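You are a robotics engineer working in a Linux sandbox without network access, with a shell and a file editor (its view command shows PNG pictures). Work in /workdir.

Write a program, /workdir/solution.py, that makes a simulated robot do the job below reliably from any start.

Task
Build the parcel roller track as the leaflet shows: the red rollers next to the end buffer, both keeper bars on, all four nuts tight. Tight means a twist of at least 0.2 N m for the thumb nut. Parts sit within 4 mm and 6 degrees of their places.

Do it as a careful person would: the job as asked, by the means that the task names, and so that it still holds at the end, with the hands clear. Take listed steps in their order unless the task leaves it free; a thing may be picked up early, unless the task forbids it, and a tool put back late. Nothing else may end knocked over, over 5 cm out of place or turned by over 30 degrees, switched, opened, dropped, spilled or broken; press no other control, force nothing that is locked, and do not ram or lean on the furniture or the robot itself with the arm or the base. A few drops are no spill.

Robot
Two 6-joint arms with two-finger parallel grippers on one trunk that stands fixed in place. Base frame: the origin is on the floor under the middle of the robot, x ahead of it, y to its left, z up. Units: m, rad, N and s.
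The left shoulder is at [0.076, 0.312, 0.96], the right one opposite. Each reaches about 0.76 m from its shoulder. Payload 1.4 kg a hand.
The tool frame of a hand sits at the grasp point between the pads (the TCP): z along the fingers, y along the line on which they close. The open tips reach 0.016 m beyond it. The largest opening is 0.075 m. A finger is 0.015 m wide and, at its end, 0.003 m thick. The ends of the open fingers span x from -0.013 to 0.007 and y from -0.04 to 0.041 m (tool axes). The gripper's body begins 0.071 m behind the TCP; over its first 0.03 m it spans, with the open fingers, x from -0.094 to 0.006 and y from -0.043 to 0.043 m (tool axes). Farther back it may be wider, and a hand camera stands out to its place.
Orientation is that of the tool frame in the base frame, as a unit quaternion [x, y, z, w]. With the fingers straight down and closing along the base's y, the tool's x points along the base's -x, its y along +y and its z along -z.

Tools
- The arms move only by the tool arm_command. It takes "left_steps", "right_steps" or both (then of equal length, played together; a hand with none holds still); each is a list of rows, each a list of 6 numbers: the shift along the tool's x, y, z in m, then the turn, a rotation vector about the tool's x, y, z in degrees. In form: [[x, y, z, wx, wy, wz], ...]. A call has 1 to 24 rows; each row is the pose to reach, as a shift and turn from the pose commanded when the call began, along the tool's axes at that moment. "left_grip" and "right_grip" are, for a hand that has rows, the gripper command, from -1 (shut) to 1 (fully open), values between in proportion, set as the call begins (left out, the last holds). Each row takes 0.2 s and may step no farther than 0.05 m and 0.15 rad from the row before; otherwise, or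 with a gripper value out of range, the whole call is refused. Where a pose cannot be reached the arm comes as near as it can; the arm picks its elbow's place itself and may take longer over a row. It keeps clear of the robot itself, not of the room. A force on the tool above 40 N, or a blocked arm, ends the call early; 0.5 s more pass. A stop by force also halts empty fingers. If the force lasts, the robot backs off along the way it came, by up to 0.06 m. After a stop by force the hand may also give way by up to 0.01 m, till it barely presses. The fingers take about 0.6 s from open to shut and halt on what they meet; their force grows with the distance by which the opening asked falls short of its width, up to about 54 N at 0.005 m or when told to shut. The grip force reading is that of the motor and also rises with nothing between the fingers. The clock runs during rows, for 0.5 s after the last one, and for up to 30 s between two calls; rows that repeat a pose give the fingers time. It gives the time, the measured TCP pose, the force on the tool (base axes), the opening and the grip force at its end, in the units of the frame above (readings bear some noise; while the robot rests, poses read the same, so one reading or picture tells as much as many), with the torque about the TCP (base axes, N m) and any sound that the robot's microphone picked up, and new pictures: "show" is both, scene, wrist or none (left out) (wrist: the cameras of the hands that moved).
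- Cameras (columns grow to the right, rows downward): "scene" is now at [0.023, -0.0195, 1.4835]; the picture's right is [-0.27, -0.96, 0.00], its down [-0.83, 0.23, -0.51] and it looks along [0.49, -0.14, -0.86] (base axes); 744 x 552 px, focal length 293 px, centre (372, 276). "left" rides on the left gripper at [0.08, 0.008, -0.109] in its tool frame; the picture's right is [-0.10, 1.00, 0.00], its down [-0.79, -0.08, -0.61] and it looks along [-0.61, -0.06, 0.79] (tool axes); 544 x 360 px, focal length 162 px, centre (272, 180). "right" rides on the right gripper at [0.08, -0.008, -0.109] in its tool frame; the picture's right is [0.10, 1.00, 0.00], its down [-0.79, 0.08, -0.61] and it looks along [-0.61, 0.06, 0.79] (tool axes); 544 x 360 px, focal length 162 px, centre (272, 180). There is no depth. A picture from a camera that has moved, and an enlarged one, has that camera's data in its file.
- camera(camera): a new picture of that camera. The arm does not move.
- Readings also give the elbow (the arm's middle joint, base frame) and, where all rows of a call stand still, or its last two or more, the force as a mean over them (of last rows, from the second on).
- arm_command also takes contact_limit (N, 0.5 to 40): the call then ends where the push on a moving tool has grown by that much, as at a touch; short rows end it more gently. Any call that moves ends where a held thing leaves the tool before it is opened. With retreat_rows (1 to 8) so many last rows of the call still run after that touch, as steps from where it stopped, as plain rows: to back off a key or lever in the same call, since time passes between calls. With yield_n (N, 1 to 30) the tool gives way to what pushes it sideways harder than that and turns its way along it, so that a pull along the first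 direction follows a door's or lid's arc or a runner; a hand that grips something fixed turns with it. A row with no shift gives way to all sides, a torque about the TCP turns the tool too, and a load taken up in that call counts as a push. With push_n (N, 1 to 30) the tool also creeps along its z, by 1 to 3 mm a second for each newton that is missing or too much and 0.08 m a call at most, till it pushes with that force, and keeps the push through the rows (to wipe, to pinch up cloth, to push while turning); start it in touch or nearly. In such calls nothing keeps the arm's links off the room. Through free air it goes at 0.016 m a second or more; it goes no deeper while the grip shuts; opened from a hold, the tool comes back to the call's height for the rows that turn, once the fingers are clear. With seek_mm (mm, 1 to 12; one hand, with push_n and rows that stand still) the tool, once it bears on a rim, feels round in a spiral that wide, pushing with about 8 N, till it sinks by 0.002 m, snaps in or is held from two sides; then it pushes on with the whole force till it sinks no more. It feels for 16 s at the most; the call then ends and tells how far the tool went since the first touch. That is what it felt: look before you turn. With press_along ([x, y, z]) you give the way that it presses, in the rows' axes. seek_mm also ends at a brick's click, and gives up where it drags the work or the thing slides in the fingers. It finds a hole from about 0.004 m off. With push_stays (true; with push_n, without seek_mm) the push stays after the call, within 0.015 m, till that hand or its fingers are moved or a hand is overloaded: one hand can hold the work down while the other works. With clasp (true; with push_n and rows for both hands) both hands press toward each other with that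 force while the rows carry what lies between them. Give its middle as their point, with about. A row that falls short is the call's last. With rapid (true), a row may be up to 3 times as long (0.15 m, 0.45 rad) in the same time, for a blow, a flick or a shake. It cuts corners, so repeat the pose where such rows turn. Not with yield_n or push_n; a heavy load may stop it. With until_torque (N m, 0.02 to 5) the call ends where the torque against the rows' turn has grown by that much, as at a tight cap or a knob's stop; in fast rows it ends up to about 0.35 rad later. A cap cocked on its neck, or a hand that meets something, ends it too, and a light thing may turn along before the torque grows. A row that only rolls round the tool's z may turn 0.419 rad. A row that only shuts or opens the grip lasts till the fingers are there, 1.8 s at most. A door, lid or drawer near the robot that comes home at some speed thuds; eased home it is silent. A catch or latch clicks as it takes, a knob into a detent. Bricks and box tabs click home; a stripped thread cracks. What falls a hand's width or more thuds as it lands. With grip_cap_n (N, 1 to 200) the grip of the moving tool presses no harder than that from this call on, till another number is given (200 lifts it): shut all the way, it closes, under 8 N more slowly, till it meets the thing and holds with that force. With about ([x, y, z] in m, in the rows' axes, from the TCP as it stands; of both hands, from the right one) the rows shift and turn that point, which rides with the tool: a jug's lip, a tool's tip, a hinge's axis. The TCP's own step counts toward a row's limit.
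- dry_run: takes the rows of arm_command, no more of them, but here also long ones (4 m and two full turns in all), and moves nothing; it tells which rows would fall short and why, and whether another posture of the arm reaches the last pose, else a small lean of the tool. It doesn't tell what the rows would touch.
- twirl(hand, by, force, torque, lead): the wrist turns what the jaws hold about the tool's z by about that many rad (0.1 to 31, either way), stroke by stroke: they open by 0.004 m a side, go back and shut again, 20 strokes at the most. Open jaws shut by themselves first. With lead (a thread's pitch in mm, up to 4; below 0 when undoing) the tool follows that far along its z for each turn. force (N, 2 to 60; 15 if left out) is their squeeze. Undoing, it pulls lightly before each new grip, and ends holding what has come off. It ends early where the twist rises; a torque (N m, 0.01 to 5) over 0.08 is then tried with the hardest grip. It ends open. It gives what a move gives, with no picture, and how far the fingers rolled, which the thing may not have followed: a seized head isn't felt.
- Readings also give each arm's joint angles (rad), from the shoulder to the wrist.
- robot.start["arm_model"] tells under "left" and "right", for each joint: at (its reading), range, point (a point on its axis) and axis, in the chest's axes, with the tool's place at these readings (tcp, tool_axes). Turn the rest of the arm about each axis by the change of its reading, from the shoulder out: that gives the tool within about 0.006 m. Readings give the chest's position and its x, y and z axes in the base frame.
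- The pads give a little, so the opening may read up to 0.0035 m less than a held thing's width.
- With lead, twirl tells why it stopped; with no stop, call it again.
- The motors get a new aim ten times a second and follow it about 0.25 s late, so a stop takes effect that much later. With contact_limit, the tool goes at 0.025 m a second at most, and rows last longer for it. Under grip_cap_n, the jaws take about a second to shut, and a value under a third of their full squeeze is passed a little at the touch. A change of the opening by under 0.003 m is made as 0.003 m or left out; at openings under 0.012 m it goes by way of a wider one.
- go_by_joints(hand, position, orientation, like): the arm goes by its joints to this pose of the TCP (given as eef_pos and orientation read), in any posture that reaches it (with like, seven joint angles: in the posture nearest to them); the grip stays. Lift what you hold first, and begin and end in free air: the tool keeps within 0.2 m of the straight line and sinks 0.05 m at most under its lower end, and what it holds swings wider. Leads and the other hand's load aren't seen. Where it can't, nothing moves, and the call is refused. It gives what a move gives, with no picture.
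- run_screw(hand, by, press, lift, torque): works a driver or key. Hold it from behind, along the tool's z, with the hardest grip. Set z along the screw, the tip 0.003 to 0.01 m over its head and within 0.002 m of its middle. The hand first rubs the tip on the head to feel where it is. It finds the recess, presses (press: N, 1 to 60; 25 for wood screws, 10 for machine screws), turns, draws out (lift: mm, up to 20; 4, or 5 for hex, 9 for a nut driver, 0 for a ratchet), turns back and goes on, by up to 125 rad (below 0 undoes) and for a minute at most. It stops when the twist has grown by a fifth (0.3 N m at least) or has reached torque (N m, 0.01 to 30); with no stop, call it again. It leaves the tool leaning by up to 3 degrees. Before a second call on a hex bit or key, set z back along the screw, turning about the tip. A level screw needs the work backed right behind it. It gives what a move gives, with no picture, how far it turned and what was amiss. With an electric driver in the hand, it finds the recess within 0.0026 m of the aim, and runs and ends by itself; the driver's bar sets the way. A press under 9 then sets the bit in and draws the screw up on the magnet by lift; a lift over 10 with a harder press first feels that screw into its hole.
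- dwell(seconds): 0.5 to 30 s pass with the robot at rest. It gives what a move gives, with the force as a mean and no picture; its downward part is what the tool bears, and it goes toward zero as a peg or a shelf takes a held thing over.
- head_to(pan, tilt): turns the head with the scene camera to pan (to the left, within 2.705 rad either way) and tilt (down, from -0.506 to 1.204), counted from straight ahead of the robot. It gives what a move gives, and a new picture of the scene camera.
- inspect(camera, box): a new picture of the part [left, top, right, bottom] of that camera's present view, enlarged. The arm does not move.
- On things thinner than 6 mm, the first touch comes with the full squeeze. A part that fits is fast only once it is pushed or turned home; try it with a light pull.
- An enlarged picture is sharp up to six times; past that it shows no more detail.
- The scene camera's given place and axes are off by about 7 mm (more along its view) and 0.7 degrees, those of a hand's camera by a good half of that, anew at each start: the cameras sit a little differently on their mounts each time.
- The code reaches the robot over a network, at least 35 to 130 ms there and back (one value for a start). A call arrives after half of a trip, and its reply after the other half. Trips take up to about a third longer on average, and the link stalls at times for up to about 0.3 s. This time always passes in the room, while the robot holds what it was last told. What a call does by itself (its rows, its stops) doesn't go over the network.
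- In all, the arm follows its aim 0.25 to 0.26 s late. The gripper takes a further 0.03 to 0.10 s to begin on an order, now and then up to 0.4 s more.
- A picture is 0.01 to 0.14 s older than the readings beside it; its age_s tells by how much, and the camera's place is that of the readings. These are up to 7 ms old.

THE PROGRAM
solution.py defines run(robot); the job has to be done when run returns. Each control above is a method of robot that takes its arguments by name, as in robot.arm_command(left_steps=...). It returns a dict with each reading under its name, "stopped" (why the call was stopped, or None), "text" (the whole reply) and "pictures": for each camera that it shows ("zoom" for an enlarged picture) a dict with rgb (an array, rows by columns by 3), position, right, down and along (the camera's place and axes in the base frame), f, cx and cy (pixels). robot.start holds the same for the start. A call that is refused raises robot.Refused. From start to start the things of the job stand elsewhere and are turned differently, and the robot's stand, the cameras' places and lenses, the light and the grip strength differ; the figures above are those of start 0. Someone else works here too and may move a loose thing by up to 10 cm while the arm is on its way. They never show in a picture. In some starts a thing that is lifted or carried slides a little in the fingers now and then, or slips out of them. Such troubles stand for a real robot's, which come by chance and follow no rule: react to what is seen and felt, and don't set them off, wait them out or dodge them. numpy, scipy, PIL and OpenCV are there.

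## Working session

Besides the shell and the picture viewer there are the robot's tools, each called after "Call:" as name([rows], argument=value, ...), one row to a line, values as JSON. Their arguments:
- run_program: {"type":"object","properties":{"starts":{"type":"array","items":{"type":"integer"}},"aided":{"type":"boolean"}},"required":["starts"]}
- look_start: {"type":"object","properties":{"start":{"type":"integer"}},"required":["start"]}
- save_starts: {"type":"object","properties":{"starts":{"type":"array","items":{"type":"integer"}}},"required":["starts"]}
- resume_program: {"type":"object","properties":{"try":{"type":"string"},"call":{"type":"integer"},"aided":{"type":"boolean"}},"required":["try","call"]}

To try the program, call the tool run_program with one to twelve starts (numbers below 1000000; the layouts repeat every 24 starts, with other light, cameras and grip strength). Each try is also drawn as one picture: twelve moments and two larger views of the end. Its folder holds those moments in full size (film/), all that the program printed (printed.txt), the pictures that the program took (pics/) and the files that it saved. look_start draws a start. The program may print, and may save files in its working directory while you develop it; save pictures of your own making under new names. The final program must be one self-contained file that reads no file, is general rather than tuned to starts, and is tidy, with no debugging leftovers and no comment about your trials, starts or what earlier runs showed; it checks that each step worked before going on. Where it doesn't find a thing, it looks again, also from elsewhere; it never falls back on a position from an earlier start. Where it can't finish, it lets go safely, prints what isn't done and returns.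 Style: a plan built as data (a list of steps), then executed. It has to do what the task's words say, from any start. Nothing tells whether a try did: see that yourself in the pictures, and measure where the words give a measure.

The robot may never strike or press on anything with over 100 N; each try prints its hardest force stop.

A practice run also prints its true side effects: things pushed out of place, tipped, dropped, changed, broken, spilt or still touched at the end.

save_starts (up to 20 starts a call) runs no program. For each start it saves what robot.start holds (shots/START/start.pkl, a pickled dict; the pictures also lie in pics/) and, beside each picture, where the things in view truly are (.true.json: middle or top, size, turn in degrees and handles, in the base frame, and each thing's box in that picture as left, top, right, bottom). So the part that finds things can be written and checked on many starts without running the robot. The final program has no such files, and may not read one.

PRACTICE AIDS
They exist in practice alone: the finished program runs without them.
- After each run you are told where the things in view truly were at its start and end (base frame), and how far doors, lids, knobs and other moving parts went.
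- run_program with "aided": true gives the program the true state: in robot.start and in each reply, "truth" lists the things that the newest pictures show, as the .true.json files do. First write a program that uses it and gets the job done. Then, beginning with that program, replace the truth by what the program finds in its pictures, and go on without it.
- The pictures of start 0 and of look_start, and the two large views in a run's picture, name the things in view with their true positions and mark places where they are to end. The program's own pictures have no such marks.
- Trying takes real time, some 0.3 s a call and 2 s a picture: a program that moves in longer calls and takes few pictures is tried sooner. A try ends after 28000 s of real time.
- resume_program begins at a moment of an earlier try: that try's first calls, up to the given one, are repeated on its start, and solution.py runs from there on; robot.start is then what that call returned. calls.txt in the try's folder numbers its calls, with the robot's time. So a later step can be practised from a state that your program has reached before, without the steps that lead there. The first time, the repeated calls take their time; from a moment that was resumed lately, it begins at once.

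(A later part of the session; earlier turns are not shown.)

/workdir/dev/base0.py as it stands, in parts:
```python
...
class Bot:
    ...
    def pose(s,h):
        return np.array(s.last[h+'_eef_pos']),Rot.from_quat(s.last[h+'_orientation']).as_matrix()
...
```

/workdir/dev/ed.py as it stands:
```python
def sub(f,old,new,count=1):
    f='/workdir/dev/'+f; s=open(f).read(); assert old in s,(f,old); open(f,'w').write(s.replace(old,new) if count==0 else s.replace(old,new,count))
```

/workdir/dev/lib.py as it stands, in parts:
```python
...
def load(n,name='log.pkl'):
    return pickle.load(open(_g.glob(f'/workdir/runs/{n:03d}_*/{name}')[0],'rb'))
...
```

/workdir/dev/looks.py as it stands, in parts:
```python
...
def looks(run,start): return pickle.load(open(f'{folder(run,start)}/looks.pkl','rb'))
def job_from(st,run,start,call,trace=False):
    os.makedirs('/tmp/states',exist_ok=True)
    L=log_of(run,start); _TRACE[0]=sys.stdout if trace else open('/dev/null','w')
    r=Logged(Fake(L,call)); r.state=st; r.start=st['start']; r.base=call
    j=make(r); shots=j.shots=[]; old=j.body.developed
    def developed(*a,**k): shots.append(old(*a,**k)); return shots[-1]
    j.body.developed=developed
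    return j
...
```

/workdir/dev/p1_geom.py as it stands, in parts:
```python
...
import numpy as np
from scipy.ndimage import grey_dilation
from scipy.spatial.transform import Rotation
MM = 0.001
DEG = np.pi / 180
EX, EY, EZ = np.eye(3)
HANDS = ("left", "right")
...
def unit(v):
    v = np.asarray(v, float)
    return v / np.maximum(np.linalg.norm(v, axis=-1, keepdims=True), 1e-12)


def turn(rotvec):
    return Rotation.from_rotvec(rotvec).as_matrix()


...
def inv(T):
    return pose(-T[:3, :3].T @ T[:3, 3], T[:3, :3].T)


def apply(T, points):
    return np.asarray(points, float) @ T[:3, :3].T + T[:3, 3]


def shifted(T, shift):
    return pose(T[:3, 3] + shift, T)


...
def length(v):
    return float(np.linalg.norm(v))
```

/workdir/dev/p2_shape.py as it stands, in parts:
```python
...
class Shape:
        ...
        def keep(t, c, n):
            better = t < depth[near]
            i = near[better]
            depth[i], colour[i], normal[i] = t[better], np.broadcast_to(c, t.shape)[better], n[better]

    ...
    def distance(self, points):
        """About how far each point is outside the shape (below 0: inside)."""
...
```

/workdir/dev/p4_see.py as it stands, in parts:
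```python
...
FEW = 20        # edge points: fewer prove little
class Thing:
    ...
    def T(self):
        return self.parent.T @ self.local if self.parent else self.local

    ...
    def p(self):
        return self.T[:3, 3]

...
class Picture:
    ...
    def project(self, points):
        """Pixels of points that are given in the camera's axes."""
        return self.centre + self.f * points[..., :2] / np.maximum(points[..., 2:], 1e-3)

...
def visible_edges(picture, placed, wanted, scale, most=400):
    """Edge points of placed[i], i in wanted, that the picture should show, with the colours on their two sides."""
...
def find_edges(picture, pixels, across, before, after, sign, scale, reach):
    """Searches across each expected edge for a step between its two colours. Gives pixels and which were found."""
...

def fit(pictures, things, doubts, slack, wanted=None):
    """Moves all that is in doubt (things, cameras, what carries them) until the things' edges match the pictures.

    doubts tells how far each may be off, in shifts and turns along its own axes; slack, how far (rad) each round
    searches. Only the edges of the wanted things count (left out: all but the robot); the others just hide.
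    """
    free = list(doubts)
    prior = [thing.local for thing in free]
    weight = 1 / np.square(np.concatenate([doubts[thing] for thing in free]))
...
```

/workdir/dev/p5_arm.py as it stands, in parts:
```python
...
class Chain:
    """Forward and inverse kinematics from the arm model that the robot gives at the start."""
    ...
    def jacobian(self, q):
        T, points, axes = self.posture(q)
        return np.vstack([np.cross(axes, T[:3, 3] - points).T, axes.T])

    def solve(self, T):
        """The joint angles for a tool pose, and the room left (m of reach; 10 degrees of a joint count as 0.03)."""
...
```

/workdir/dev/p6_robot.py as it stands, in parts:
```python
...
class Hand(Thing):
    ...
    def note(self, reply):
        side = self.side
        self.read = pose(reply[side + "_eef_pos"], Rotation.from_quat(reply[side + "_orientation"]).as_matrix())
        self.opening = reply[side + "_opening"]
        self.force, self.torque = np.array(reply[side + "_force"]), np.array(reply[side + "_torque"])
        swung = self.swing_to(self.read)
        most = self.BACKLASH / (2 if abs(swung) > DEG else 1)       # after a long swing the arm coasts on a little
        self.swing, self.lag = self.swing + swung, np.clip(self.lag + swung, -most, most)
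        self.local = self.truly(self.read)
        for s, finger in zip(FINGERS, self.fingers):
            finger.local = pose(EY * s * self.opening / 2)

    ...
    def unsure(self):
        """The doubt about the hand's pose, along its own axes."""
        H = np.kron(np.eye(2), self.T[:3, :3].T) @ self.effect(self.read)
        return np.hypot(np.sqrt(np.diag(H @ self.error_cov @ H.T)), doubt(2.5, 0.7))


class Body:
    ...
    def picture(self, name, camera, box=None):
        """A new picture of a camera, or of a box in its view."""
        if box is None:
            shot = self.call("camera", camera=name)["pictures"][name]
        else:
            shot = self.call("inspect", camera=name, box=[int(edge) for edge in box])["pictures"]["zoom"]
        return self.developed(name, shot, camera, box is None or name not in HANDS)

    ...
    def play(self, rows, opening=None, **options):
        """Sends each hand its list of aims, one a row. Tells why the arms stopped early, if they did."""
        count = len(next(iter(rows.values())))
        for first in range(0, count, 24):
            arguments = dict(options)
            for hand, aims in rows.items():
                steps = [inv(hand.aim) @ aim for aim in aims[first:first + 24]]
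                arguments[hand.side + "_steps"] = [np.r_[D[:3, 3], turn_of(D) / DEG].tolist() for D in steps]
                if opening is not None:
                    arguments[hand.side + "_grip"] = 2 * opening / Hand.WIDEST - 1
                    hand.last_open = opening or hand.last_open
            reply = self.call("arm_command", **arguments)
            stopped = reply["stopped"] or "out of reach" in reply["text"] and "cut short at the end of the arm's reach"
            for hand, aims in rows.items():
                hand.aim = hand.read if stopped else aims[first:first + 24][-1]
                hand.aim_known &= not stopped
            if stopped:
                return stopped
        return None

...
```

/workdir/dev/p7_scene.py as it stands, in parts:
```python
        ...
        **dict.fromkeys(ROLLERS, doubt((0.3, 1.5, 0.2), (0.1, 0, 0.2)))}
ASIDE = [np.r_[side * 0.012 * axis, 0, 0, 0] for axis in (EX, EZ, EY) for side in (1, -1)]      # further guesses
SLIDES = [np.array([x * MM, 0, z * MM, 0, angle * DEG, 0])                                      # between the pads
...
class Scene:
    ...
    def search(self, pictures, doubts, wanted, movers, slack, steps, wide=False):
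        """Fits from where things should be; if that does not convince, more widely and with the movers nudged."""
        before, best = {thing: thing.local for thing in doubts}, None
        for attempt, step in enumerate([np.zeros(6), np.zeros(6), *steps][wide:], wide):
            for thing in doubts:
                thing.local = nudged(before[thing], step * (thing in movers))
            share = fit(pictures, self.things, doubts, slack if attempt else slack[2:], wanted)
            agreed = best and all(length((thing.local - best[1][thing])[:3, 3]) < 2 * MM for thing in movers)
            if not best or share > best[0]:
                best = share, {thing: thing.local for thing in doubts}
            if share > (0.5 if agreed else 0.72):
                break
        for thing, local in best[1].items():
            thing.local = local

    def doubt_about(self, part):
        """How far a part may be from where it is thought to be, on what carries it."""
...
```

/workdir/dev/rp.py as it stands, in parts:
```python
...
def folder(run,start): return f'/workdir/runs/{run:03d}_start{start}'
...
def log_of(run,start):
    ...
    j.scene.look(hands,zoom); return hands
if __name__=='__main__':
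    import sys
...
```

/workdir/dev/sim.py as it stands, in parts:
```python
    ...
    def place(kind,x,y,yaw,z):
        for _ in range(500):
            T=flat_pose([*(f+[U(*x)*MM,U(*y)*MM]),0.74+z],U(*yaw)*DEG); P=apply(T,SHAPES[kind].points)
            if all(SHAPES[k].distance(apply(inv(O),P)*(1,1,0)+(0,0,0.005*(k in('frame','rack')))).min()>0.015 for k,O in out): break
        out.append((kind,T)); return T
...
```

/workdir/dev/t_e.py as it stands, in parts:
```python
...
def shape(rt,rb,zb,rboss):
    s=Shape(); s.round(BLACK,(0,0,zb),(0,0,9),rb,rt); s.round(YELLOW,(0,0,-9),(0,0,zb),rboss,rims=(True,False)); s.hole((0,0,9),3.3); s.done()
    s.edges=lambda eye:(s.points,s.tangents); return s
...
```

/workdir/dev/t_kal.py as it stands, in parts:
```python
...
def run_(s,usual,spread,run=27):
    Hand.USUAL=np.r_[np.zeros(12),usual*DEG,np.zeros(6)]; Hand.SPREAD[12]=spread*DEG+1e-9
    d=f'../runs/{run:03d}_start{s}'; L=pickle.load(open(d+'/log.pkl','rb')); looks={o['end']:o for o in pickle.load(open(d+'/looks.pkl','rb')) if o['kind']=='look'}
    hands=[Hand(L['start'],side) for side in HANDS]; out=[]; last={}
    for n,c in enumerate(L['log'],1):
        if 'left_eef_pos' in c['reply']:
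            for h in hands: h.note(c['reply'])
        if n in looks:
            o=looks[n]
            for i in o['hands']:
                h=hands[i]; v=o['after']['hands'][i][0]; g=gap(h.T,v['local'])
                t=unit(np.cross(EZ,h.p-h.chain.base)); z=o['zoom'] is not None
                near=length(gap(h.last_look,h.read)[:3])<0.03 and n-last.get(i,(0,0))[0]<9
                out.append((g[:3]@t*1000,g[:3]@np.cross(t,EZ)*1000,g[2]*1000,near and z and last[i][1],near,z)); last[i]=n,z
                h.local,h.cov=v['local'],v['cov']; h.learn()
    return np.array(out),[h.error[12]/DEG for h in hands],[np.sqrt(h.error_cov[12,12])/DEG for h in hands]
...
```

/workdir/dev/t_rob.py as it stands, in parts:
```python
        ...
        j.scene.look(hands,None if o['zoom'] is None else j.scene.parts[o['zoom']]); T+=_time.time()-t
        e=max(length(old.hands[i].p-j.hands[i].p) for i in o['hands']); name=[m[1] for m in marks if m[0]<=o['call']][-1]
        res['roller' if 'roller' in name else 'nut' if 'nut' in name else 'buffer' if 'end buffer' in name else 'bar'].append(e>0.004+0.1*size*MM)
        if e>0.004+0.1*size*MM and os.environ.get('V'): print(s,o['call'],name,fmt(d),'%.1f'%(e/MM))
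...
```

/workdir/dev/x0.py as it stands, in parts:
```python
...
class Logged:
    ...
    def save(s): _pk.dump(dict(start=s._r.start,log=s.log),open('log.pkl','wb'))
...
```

```bash
cd /workdir/dev; export OMP_NUM_THREADS=1 OPENBLAS_NUM_THREADS=1; cat > t_rob2.py <<'E'
"""Scores of right and wrong hand fits."""
from looks import *
from scipy.linalg import eigh
def support(sc,picture,wanted):
    things=sc.things; owner,local,X,across,*lk=visible_edges(picture,picture.place(things),[things.index(t) for t in wanted],1)
    px=picture.project(X); found,ok=find_edges(picture,px,across,*lk,1,3); ok&=np.linalg.norm(found-px,axis=1)<1.5
    P=np.c_[across,-(across*X[:,:2]).sum(1)/X[:,2]]; out=[ok.mean()]
    for Q in (unit(P),P/X[:,2:]): out.append(eigh(Q[ok].T@Q[ok],Q.T@Q+1e-6*np.eye(3),eigvals_only=True)[0])
    return out
every=int(sys.argv[1]); rng=np.random.default_rng(1); R=[]
for s in map(int,sys.argv[3:]):
    for o in [o for o in looks(35,s) if o['kind']=='look'][s%every::every]:
        j=job_from(o['after'],35,s,o['call']); sc=j.scene; h=j.hands[o['hands'][0]]; p=j.body.picture(h.side,h.camera)
        firm=[q for q in sc.parts if not q.grips and not q.fallen and q.shape.distance(apply(inv(q.T),[h.p]))[0]<0.22]
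        doubts={h:h.unsure()}|{q:sc.doubt_about(q) for q in firm}; keep={t:t.local for t in doubts}; p0=h.p
        for size in (0,12,22):
            for t in doubts: t.local=keep[t]
            h.local=shifted(h.local,unit(rng.normal(size=3)*(1,1,0.5))*size*MM)
            sh=fit([p],sc.things,doubts,(0.05,0.025,0.012),firm); R.append((s,o['call'],size,length(h.p-p0)/MM,sh,*support(sc,p,firm)))
np.save(sys.argv[2],np.array(R))
E
(python3 t_rob2.py 3 /tmp/a.npy 97 98 99 100 101 &); python3 t_rob2.py 3 /tmp/b.npy 102 103 104 105 106 107; sleep 3; python3 - <<'E'
import numpy as np
np.set_printoptions(precision=2,suppress=True,linewidth=170)
R=np.vstack([np.load('/tmp/a.npy'),np.load('/tmp/b.npy')])
for name,m in (('right',R[:,2]==0),('conv',(R[:,2]>0)&(R[:,3]<4)),('half',(R[:,3]>4)&(R[:,3]<8)),('wrong',R[:,3]>8)):
    print(name,m.sum())
    for c in (4,6,7): print('   ',np.percentile(R[m,c],[0,2,10,50,90,98,100]))
E
```

```text
right 382
    [0.68 0.69 0.75 0.85 0.91 0.93 0.95]
    [0.27 0.4  0.59 0.74 0.86 0.89 0.91]
    [0.15 0.32 0.54 0.73 0.88 0.92 0.94]
conv 28
    [0.56 0.57 0.64 0.81 0.9  0.91 0.91]
    [0.29 0.33 0.4  0.68 0.85 0.86 0.87]
    [0.26 0.28 0.37 0.64 0.86 0.9  0.9 ]
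half 159
    [0.25 0.3  0.41 0.6  0.77 0.83 0.87]
    [0.05 0.09 0.11 0.25 0.58 0.71 0.84]
    [0.02 0.05 0.07 0.19 0.55 0.73 0.82]
wrong 577
    [0.   0.03 0.06 0.23 0.44 0.61 0.84]
    [0.   0.   0.01 0.05 0.13 0.19 0.46]
    [0.   0.   0.01 0.04 0.12 0.18 0.45]
```

```bash
cd /workdir/dev; export OMP_NUM_THREADS=1 OPENBLAS_NUM_THREADS=1; cat > e_tmp.py <<'E'
from ed import sub
sub('p1_geom.py','from scipy.ndimage','from scipy.linalg import eigvalsh\nfrom scipy.ndimage')
sub('p4_see.py','''def fit(pictures''','''def weakest_share(picture, things, wanted):
    """The share of the wanted things' edges that are where they should be, in the direction in which it is least."""
    indices = [things.index(thing) for thing in wanted]
    _, _, X, across, *looks = visible_edges(picture, picture.place(things), indices, 1)
    if len(X) < FEW:
        return 0.0
    pulls = unit(np.c_[across, -(across * X[:, :2]).sum(1) / X[:, 2]])
    found, ok = find_edges(picture, picture.project(X), across, *looks, 1, 3)
    ok &= np.linalg.norm(found - picture.project(X), axis=1) < 1.5
    return eigvalsh(pulls[ok].T @ pulls[ok], pulls.T @ pulls + 1e-3 * np.eye(3))[0]


def fit(pictures''')
f='p7_scene.py'
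sub(f,'''            agreed = best and''','''            if movers[0].kind == "hand":        # long edges alone also fit a pose that is off along them
                share = min(share, *(0.25 + weakest_share(picture, self.things, wanted) for picture in pictures))
            agreed = best and''')
sub(f,'''ASIDE = [np.r_[side * 0.012 * axis, 0, 0, 0] for axis in (EX, EZ, EY) for side in (1, -1)]      # further guesses''',
'''ASIDE = [np.r_[side * far * axis, 0, 0, 0]                                                      # further guesses
         for far in (0.012, 0.028) for axis in (EY, EX, EZ) for side in (1, -1)]''')
E
python3 e_tmp.py; (python3 t_rob.py 12 7 97 98 99 100 101 102 103 104 105 106 107 > /tmp/a.txt 2>&1 &); V=1 python3 t_rob.py 22 9 97 98 99 100 101 102 103 104 105 106 107 | tail -25; cat /tmp/a.txt
```

```text
97 120 steel roller into slot 1 -14.5  15.7   4.9 6.8
97 432 thumb nut 3 on and tight  13.4  10.4 -14.0 14.3
98 313 thumb nut 1 on and tight -12.4  14.5  10.9 6.8
99 132 red roller into slot 7  -6.9 -18.9   8.8 8.9
100 195 clear the table before the frame   6.5  -8.6  19.2 9.6
100 383 thumb nut 2 on and tight  13.5 -13.5 -10.9 6.5
101 202 near keeper bar  12.1   8.0 -16.5 14.4
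102 264 thumb nut 1 on and tight  13.1  10.2 -14.4 11.6
102 431 thumb nut 3 on and tight   4.7  15.4 -15.0 7.0
102 497 thumb nut 3 on and tight  14.5  16.0  -4.2 14.4
103 364 thumb nut 2 on and tight -13.8 -11.0 -13.1 16.1
104 290 thumb nut 1 on and tight  14.8  -7.6 -14.4 12.2
105 134 steel roller into slot 1  12.7  17.4  -4.6 8.9
105 236 near keeper bar   4.4 -15.0 -15.5 11.2
106 513 thumb nut 3 on and tight  -0.7  11.4  18.8 7.4
107 184 clear the table before the frame -11.1  15.2  11.4 14.3
22.0 {'roller': '3/36', 'bar': '4/24', 'nut': '9/59', 'buffer': '0/6'} 4.34 s
12.0 {'roller': '0/47', 'bar': '1/27', 'nut': '11/77', 'buffer': '2/10'} 1.44 s
```

```bash
cd /workdir/dev; export OMP_NUM_THREADS=1 OPENBLAS_NUM_THREADS=1; python3 - <<'E'
from ed import sub
sub('t_rob.py',"e=max(length(old.hands[i].p-j.hands[i].p) for i in o['hands']);","""k=min((k for k,p in enumerate(old.scene.parts) if not p.grips),key=lambda k:old.scene.parts[k].shape.distance(apply(inv(old.scene.parts[k].T),[old.hands[j.hands.index(h)].p]))[0])
        e=length(apply(inv(old.scene.parts[k].T),old.hands[j.hands.index(h)].p)-apply(inv(j.scene.parts[k].T),h.p));""")
sub('t_rob.py',"0.004+0.1*size*MM","0.002+0.1*size*MM",0)
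E
(V=1 python3 t_rob.py 12 7 97 98 99 100 101 102 103 104 105 106 107 > /tmp/a.txt 2>&1 &); V=1 python3 t_rob.py 22 9 97 98 99 100 101 102 103 104 105 106 107 | tail -25; cat /tmp/a.txt
```

```text
97 432 thumb nut 3 on and tight  13.4  10.4 -14.0 14.0
99 132 red roller into slot 7  -6.9 -18.9   8.8 7.3
100 195 clear the table before the frame   6.5  -8.6  19.2 10.8
101 202 near keeper bar  12.1   8.0 -16.5 14.3
102 264 thumb nut 1 on and tight  13.1  10.2 -14.4 10.7
102 431 thumb nut 3 on and tight   4.7  15.4 -15.0 6.5
102 497 thumb nut 3 on and tight  14.5  16.0  -4.2 7.9
103 364 thumb nut 2 on and tight -13.8 -11.0 -13.1 17.5
104 290 thumb nut 1 on and tight  14.8  -7.6 -14.4 9.7
105 134 steel roller into slot 1  12.7  17.4  -4.6 4.4
105 236 near keeper bar   4.4 -15.0 -15.5 12.1
106 513 thumb nut 3 on and tight  -0.7  11.4  18.8 5.9
107 184 clear the table before the frame -11.1  15.2  11.4 13.8
22.0 {'roller': '2/36', 'bar': '4/24', 'nut': '7/59', 'buffer': '0/6'} 3.38 s
98 599 thumb nut 4 on and tight   3.2  11.4  -2.2 9.3
101 577 thumb nut 3 on and tight  -1.3 -11.7  -2.2 4.3
101 779 end buffer  -2.3 -11.0  -4.3 7.2
104 658 end buffer   1.1 -11.3  -3.9 7.5
12.0 {'roller': '0/47', 'bar': '0/27', 'nut': '2/77', 'buffer': '2/10'} 1.16 s
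```

```bash
cd /workdir/dev; export OMP_NUM_THREADS=1 OPENBLAS_NUM_THREADS=1; python3 rp.py 35:96:398; (python3 reg.py 35:97 35:101 35:104 > /tmp/a.txt 2>&1 &); python3 reg.py 35:105 35:106 35:107; sleep 5; cat /tmp/a.txt
```

```text
 400    0.0   look r[  3.4  15.0   1.9  -0.0   0.0  -0.3] frame 84/103 rack 54/71 bar 180/189 bar 111/118
105 101  steel 45/88 (was 45/88) [  0.1  -0.2   0.0   0.0  -0.0   0.0]
105 313  frame 164/346 (was 164/346) [  0.1  -0.2   0.0   0.0  -0.0  -0.0]
105 694  nut 0/64 (was 0/64) [  0.0   0.0   0.0   0.0   0.0   0.0]
35:105 0.54 s a look bar* 0.92>0.92 buffer 0.93>0.93 buffer* 0.98>0.98 frame 0.81>0.81 nut 0.87>0.87 nut* 0.86>0.86 red 0.88>0.88 red* 0.83>0.83 steel 0.81>0.81 steel* 0.80>0.80
106 267  frame 149/295 (was 149/295) [  0.2  -0.1   0.0   0.0  -0.0  -0.0]
106 272  frame 149/286 (was 149/286) [ -0.1  -0.2   0.0   0.0  -0.0  -0.0]
106 277  frame 146/286 (was 146/286) [ -0.0  -0.0   0.0   0.0  -0.0  -0.0]
106 513  frame 79/146 (was 79/146) [  0.1   0.4   0.0   0.0  -0.0   0.0]
106 518  frame 72/131 (was 72/131) [ -0.0   0.2   0.0   0.0  -0.0   0.0]
106 785  frame 44/85 (was 44/85) [  0.1   0.4   0.0   0.0   0.0  -0.0]
35:106 0.52 s a look bar* 0.93>0.93 buffer* 0.98>0.98 frame 0.81>0.81 nut 0.92>0.92 nut* 0.86>0.86 red 0.87>0.87 red* 0.83>0.83 steel 0.85>0.85 steel* 0.83>0.83
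107 281  frame 54/99 (was 54/99) [ -0.3  -0.4   0.0   0.0   0.0   0.1]
35:107 0.46 s a look bar* 0.94>0.94 buffer* 0.94>0.94 frame 0.80>0.80 nut 0.92>0.92 nut* 0.89>0.89 red 0.85>0.85 red* 0.82>0.82 steel 0.80>0.80 steel* 0.80>0.80
97 246  frame 143/293 (was 143/293) [ -0.2  -0.0   0.0   0.0  -0.0  -0.1]
97 251  frame 99/263 (was 99/263) [  0.2   0.1   0.0   0.0  -0.0   0.0]
97 432  frame 78/175 (was 78/175) [  0.4   0.3   0.0   0.0  -0.0   0.1]
97 455  frame 82/151 (was 82/151) [  0.2   0.4   0.0   0.0  -0.0   0.1]
97 522  frame 48/102 (was 48/102) [ -0.1  -0.1   0.0   0.0  -0.0   0.0]
97 647  frame 34/73 (was 34/73) [  0.2   0.1   0.0  -0.0  -0.0   0.0]
35:97 0.47 s a look bar* 0.94>0.94 buffer 0.92>0.92 buffer* 0.96>0.96 frame 0.78>0.78 nut 0.94>0.94 nut* 0.84>0.84 red 0.88>0.88 red* 0.85>0.85 steel 0.86>0.86 steel* 0.81>0.81
101 789  buffer* 42/84 (was 42/84) [  1.2  -0.6   6.4  -0.3  -4.1   0.1]
35:101 0.52 s a look bar* 0.92>0.92 buffer* 0.74>0.74 frame 0.82>0.82 nut 0.93>0.93 nut* 0.85>0.85 red 0.85>0.85 red* 0.82>0.82 steel 0.82>0.82 steel* 0.82>0.82
35:104 0.52 s a look bar* 0.93>0.93 buffer 0.90>0.90 buffer* 0.88>0.88 frame 0.83>0.83 nut 0.91>0.91 nut* 0.85>0.85 red 0.89>0.89 red* 0.81>0.81 steel 0.83>0.83 steel* 0.80>0.80
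```

```bash
cd /workdir/dev; export OMP_NUM_THREADS=1 OPENBLAS_NUM_THREADS=1; cat > t_fr.py <<'E'
from rp import *
import sys
def series(run,s,side):
    """per arm_command: call, q_aim, q_read, tau, read pose"""
    L=log_of(run,s) if run>27 else None; ch=Chain(L['start'],side); P=lambda r:pose(r[side+'_eef_pos'],Rotation.from_quat(r[side+'_orientation']).as_matrix())
    LK={o['call']:o for o in pickle.load(open(folder(run,s)+'/looks.pkl','rb'))}
    aim=P(L['start']); out=[]
    for n,c in enumerate(L['log']):
        if n in LK: aim=LK[n]['before']['hands'][HANDS.index(side)][0]['aim']
        if c['name']=='arm_command' and side+'_steps' in c['args']:
            r=c['reply']; row=np.array(c['args'][side+'_steps'][-1]); aim=P(r) if r['stopped'] else aim@pose(row[:3],turn(row[3:]*DEG)); q=ch.solve(P(r))[0]
            out.append(dict(n=n+1,qa=ch.solve(aim)[0],q=q,tau=ch.jacobian(q).T@np.r_[r[side+'_force'],r[side+'_torque']],T=P(r),aim=aim,J=ch.jacobian(q),rows=len(c['args'][side+'_steps']),F=np.array(r[side+'_force'])))
    return out
if __name__=='__main__':
    run,s,side,a,b=sys.argv[1:]; S=series(int(run),int(s),side); f=lambda v,k=2:' '.join(('%5.'+str(k)+'f')%x for x in v)
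    for p,x in zip(S,S[1:]):
        if int(a)<=x['n']<=int(b): print(x['n'],'%2d'%x['rows'],'dAim',f((x['qa']-p['qa'])[:5]/DEG),'| dq',f((x['q']-p['q'])[:5]/DEG),'| d',f((x['qa']-x['q'])[:5]/DEG),'| tau',f(-x['tau'][:5]))
    print(x['J'][:3]*DEG/MM)
E
grep "MARK thumb" ../runs/035_start101/trace.txt ../runs/035_start106/trace.txt;  python3 t_fr.py 35 101 left 520 560; python3 t_fr.py 35 106 right 610 665
```

```text
../runs/035_start101/trace.txt: 296  369.8 MARK thumb nut 1 on and tight
../runs/035_start101/trace.txt: 416  606.6 MARK thumb nut 2 on and tight
../runs/035_start101/trace.txt: 526  832.6 MARK thumb nut 3 on and tight
../runs/035_start101/trace.txt: 668 1082.5 MARK thumb nut 4 on and tight
../runs/035_start106/trace.txt: 256  331.9 MARK thumb nut 1 on and tight
../runs/035_start106/trace.txt: 358  566.6 MARK thumb nut 2 on and tight
../runs/035_start106/trace.txt: 502  825.5 MARK thumb nut 3 on and tight
../runs/035_start106/trace.txt: 605 1063.2 MARK thumb nut 4 on and tight
528 18 dAim 81.76 21.36 32.62 -71.89 23.01 | dq 81.33 22.12 32.09 -72.06 22.72 | d  0.08 -0.33  0.23  0.17 -0.19 | tau  0.03  0.19 -0.49 -0.38 -0.02
530  3 dAim  0.07  6.81  0.59 -7.41 -0.18 | dq  0.05  6.35  0.46 -6.26 -0.04 | d  0.09  0.13  0.36 -0.99 -0.33 | tau  0.21  0.69  0.51  0.16 -0.18
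531  1 dAim  0.00  0.00  0.00  0.00  0.00 | dq -0.02  0.07  0.12 -0.40 -0.13 | d  0.11  0.06  0.24 -0.59 -0.20 | tau -0.28  0.19  0.17  0.06  0.10
532  2 dAim -0.17 -6.68 -1.44  8.39  0.17 | dq -0.02 -6.57 -0.68  7.83 -0.01 | d -0.03 -0.05 -0.53 -0.02 -0.01 | tau  0.36 -0.67 -0.34 -0.04 -0.12
533 12 dAim -14.19 24.34 -55.67 25.32 -19.65 | dq -13.78 24.30 -56.31 25.68 -18.92 | d -0.44 -0.01  0.11 -0.38 -0.75 | tau  0.05 -0.39 -0.87 -0.57 -0.03
535  1 dAim -0.68 -0.42  3.38 -4.36 -0.76 | dq -0.78 -0.01  3.52 -4.06 -1.28 | d -0.34 -0.42 -0.02 -0.68 -0.22 | tau  0.19 -0.05 -0.24 -0.21 -0.09
538  1 dAim  0.28  1.28 -2.11  0.76  0.27 | dq  0.04  0.70 -1.76  0.35  0.18 | d -0.10  0.17 -0.38 -0.27 -0.13 | tau  0.16 -0.41 -0.57 -0.33 -0.04
539  2 dAim  0.24  1.61  0.54 -1.50  0.09 | dq  0.21  0.96  0.07 -1.14  0.11 | d -0.07  0.81  0.09 -0.63 -0.16 | tau  0.01  0.67 -0.42 -0.60  0.03
540  3 dAim  0.08 -2.64 -2.13  5.26  0.12 | dq  0.07 -0.92 -1.72  4.70 -0.02 | d -0.06 -0.92 -0.32 -0.07 -0.02 | tau -0.16 -0.07  0.81  0.76  0.04
541  1 dAim -0.27  0.09  0.86 -2.26 -0.02 | dq -0.03 -0.10  0.57 -2.07  0.14 | d -0.29 -0.73 -0.03 -0.27 -0.17 | tau  0.36 -0.10 -0.83 -0.65 -0.08
544  1 dAim  0.02  0.65  0.86 -1.36 -0.02 | dq  0.01  0.05  0.63 -1.02  0.04 | d -0.29 -0.12  0.20 -0.61 -0.23 | tau  0.10 -0.85 -2.22 -1.50 -0.01
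545  2 dAim  0.02  1.67  1.08 -2.24 -0.05 | dq -0.16  0.96  0.90 -2.59 -0.11 | d -0.11  0.59  0.38 -0.26 -0.17 | tau  0.28  1.05  0.47  0.03 -0.06
546  3 dAim  0.12 -2.37 -2.68  5.58  0.22 | dq  0.07 -0.57 -2.49  5.50  0.02 | d -0.07 -1.21  0.19 -0.18  0.02 | tau -0.26 -0.64 -0.00  0.28  0.06
547  1 dAim  0.01 -0.20  1.36 -2.36  0.02 | dq  0.04 -0.33  0.81 -1.76  0.25 | d -0.10 -1.09  0.74 -0.79 -0.21 | tau -0.09 -0.44 -0.49 -0.28  0.03
550  1 dAim -0.02  0.43  1.26 -1.79 -0.17 | dq -0.02  0.08  1.12 -1.59 -0.20 | d -0.10 -0.74  0.88 -0.99 -0.17 | tau -0.44  0.45  0.11 -0.07  0.15
551  2 dAim -0.01  1.40  1.02 -2.13  0.04 | dq  0.06  0.34  1.39 -2.49  0.00 | d -0.17  0.33  0.50 -0.63 -0.14 | tau  0.16  0.54  0.02 -0.16 -0.03
552  3 dAim  0.13 -1.77 -3.37  5.99  0.16 | dq -0.00 -0.53 -2.24  5.00  0.03 | d -0.03 -0.90 -0.63  0.36 -0.01 | tau  0.15 -0.42 -0.41 -0.19 -0.04
553  1 dAim -0.01  0.55 -0.22 -1.50  0.01 | dq -0.18 -0.07 -0.98 -0.66 -0.04 | d  0.14 -0.28  0.14 -0.48  0.04 | tau  0.27  0.55  1.36  0.91 -0.12
556  2 dAim -0.08  0.88  1.59 -2.17 -0.18 | dq  0.23  0.55  1.66 -2.11 -0.06 | d -0.18  0.05  0.06 -0.53 -0.08 | tau  0.41 -0.94 -2.09 -1.36 -0.14
557  2 dAim -0.30  1.39  0.78 -1.96 -0.11 | dq -0.29  0.64  0.73 -2.26 -0.07 | d -0.19  0.80  0.12 -0.23 -0.13 | tau -0.43  1.40  0.43 -0.13  0.13
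558  3 dAim  0.16 -2.56 -2.52  5.49  0.07 | dq -0.01 -1.11 -1.66  4.77  0.07 | d -0.03 -0.65 -0.75  0.49 -0.13 | tau -0.65 -1.71 -1.64 -0.72  0.19
559  1 dAim -0.04 -0.51  1.93 -2.33 -0.14 | dq  0.07 -0.61  1.34 -1.73 -0.05 | d -0.14 -0.54 -0.16 -0.12 -0.22 | tau -0.45  0.23  0.92  0.63  0.13
[[ 3.1263  0.333  -2.8595 -2.9678 -2.079   0.379 ]
 [-3.1206  0.3434 -2.9487 -3.0604  2.0341 -0.6658]
 [ 0.     -4.068  -4.5185 -0.1196 -0.0631  0.0255]]
610  1 dAim  0.00  0.00  0.00  0.00  0.00 | dq -0.19  0.01  0.08 -0.26 -0.47 | d  0.08  0.10  0.21 -0.28  0.33 | tau -0.13  0.42  0.31  0.10  0.09
611  2 dAim -0.09 -5.60 -1.54  7.11 -0.34 | dq  0.07 -5.10 -0.72  6.54  0.05 | d -0.08 -0.40 -0.61  0.28 -0.05 | tau -0.02 -0.77 -0.50 -0.09 -0.06
612 12 dAim  9.91 17.04 -43.95 24.25 12.24 | dq  9.80 16.30 -43.77 23.82 11.52 | d  0.03  0.35 -0.78  0.72  0.66 | tau  0.30 -0.68 -1.14 -0.71 -0.08
614  1 dAim -0.30  1.10 -0.33 -0.26  0.25 | dq -0.08  1.44 -0.80  0.47  0.48 | d -0.19  0.01 -0.31 -0.01  0.44 | tau  0.06 -0.13 -0.77 -0.62 -0.02
617  1 dAim  0.26  0.19  1.03 -2.11  0.52 | dq  0.09  0.00  0.69 -1.76  0.33 | d -0.03  0.20  0.03 -0.35  0.63 | tau -0.50  0.58  0.89  0.54  0.17
618  2 dAim  0.17  1.18  1.32 -2.32  0.20 | dq  0.09  0.59  0.70 -1.37  0.25 | d  0.05  0.78  0.65 -1.30  0.58 | tau -0.29  2.15  0.89 -0.06  0.09
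619  3 dAim  0.02 -2.54 -2.82  5.48 -0.64 | dq  0.16 -0.83 -1.57  3.72 -0.04 | d -0.09 -0.93 -0.59  0.46 -0.02 | tau  0.26 -0.49 -0.34 -0.10 -0.06
620  1 dAim -0.31  0.01  0.72 -1.79 -0.03 | dq -0.25 -0.17  0.09 -1.12 -0.06 | d -0.15 -0.75  0.04 -0.20  0.01 | tau -0.12 -0.05  0.97  0.82 -0.00
623  1 dAim -0.24  0.47  1.38 -2.08 -0.33 | dq -0.13  0.02  0.87 -1.88 -0.27 | d -0.26 -0.30  0.55 -0.41 -0.05 | tau -0.17  0.60  0.94  0.52  0.02
624  2 dAim  0.14 -0.59 -1.86  3.36 -0.01 | dq  0.03 -0.26 -1.24  2.96 -0.05 | d -0.15 -0.63 -0.07 -0.01 -0.02 | tau -0.26 -0.62 -1.35 -0.90  0.03
625  1 dAim -0.14  0.30  1.25 -2.25 -0.02 | dq -0.07 -0.08  1.08 -2.11 -0.12 | d -0.22 -0.24  0.10 -0.15  0.08 | tau -0.18  0.20  0.40  0.23  0.05
628  1 dAim -0.01  0.69  1.04 -1.46  0.46 | dq -0.14  0.15  1.33 -1.58  0.05 | d -0.09  0.29 -0.19 -0.03  0.50 | tau -0.17  0.38  1.36  0.92  0.06
629  2 dAim  0.36  1.54  0.68 -1.85  0.41 | dq  0.36  0.73  0.43 -1.00  0.45 | d -0.09  1.10  0.06 -0.88  0.46 | tau -0.04  0.63  0.04 -0.21 -0.01
630  3 dAim  0.07 -2.66 -2.57  5.15 -0.51 | dq  0.09 -0.68 -2.18  4.16 -0.12 | d -0.10 -0.87 -0.33  0.11  0.07 | tau -0.36 -0.63 -0.40 -0.06  0.09
631  1 dAim -0.29  0.50  0.24 -1.83  0.09 | dq -0.31 -0.06  0.01 -1.17 -0.21 | d -0.08 -0.31 -0.10 -0.55  0.36 | tau -0.33 -0.85 -0.94 -0.50  0.09
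634  2 dAim -0.02  0.96  0.83 -1.77  0.13 | dq  0.06  0.52  0.62 -2.17  0.25 | d -0.16  0.14  0.11 -0.15  0.25 | tau  0.06  0.11  0.67  0.48 -0.05
635  2 dAim  0.13 -1.04 -1.70  3.70 -0.37 | dq  0.08 -0.38 -0.55  2.70 -0.16 | d -0.11 -0.53 -1.04  0.85  0.04 | tau -0.23 -0.31 -0.29 -0.11  0.06
636  1 dAim -0.22 -0.45  1.73 -2.00  0.01 | dq -0.11 -0.17  0.42 -0.74 -0.09 | d -0.22 -0.81  0.28 -0.42  0.14 | tau -0.08 -0.12  0.02  0.05  0.05
639  1 dAim -0.15  0.18  1.66 -2.01 -0.01 | dq  0.03 -0.07  1.99 -2.30 -0.06 | d -0.39 -0.56 -0.06 -0.12  0.19 | tau -0.00 -0.09 -0.73 -0.55 -0.00
640  2 dAim -0.17  1.24  0.67 -1.71  0.05 | dq -0.31  0.29  0.79 -2.03 -0.01 | d -0.24  0.39 -0.18  0.20  0.26 | tau -0.22  0.24  0.36  0.21  0.07
641  3 dAim  0.37 -1.80 -2.73  5.28 -0.20 | dq  0.07 -0.88 -1.80  4.71 -0.08 | d  0.06 -0.54 -1.12  0.77  0.14 | tau -0.42 -1.40 -2.18 -1.26  0.09
642  1 dAim  0.31  0.85 -0.56 -1.17  0.15 | dq  0.33  0.22 -1.06 -0.50  0.02 | d  0.04  0.09 -0.61  0.10  0.27 | tau  0.14 -0.19 -0.44 -0.31 -0.05
645  2 dAim  0.21  0.92  1.32 -1.92  0.53 | dq  0.26  0.92  0.46 -1.33  0.44 | d -0.01  0.10  0.25 -0.49  0.36 | tau  0.23 -0.04  1.00  0.82 -0.02
646  2 dAim -0.26  1.04  1.80 -2.56  0.10 | dq -0.09  0.35  1.45 -2.75 -0.06 | d -0.19  0.78  0.59 -0.30  0.53 | tau -0.41  2.32  1.95  0.72  0.16
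647  3 dAim  0.13 -2.50 -2.97  5.61 -0.37 | dq -0.04 -1.21 -1.80  5.15 -0.12 | d -0.02 -0.50 -0.58  0.16  0.28 | tau -0.14 -0.13  0.08  0.14  0.03
648  1 dAim -0.01  1.20 -0.56 -1.55  0.30 | dq  0.17  0.40 -0.98 -0.70  0.30 | d -0.20  0.29 -0.16 -0.69  0.28 | tau -0.06 -1.11 -2.16 -1.40  0.04
651  2 dAim -0.28  0.95  1.50 -2.37  0.06 | dq -0.25  1.06  1.34 -2.78  0.03 | d -0.23  0.19  0.00 -0.29  0.32 | tau  0.24  0.44  1.40  0.98 -0.06
652  2 dAim -0.02  0.88  1.17 -1.58  0.04 | dq -0.01  0.16  0.85 -1.49 -0.10 | d -0.24  0.91  0.32 -0.38  0.46 | tau  0.19  1.48  0.84  0.11 -0.03
653  3 dAim  0.21 -2.57 -2.74  5.40 -0.32 | dq -0.01 -0.95 -1.65  4.38 -0.21 | d -0.02 -0.71 -0.76  0.64  0.34 | tau  0.15 -0.56  0.30  0.49 -0.04
654  1 dAim -0.10 -1.26  3.07 -2.64  0.30 | dq  0.05 -1.15  2.06 -1.72  0.22 | d -0.16 -0.81  0.25 -0.28  0.43 | tau  0.04  0.27  0.80  0.57  0.01
657  1 dAim -0.11  0.20  1.68 -2.21 -0.00 | dq -0.05  0.04  2.05 -2.33 -0.11 | d -0.23 -0.65 -0.13 -0.16  0.54 | tau  0.29 -0.28 -0.97 -0.76 -0.10
658  2 dAim -0.06  1.17  0.63 -1.90  0.11 | dq -0.13  0.27  0.32 -1.67  0.06 | d -0.15  0.25  0.18 -0.39  0.59 | tau  0.09  0.57  0.47  0.18 -0.04
659  3 dAim  0.21 -1.77 -2.63  5.34 -0.55 | dq  0.29 -0.75 -2.28  4.98  0.13 | d -0.23 -0.77 -0.17 -0.02 -0.08 | tau  0.01 -0.57  0.32  0.52 -0.01
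660  1 dAim  0.03  0.95 -0.14 -1.77 -0.07 | dq -0.17  0.13 -0.04 -1.83 -0.40 | d -0.03  0.05 -0.27  0.04  0.25 | tau -0.01 -0.04  0.27  0.20  0.02
663  2 dAim  0.21  1.13  0.64 -1.07  0.24 | dq  0.24  0.87  0.60 -1.11  0.10 | d -0.06  0.30 -0.22  0.08  0.39 | tau  0.28  0.40  0.45  0.21 -0.12
664  2 dAim -0.02  1.28  1.00 -1.94  0.14 | dq  0.00  0.71  0.48 -1.54  0.14 | d -0.07  0.88  0.29 -0.33  0.39 | tau  0.31  1.19 -0.20 -0.61 -0.14
665  3 dAim  0.04 -2.73 -2.48  5.06 -0.40 | dq  0.07 -1.23 -1.74  4.53 -0.03 | d -0.11 -0.62 -0.45  0.19  0.02 | tau  0.07 -0.21  0.68  0.70  0.00
[[ 2.7978  0.317  -3.1608 -3.2513 -1.8939  0.3824]
 [ 3.1294 -0.2685  2.677   2.7537 -2.2007  0.6649]
 [-0.     -3.8468 -4.5218 -0.1202  0.1103 -0.0218]]
```

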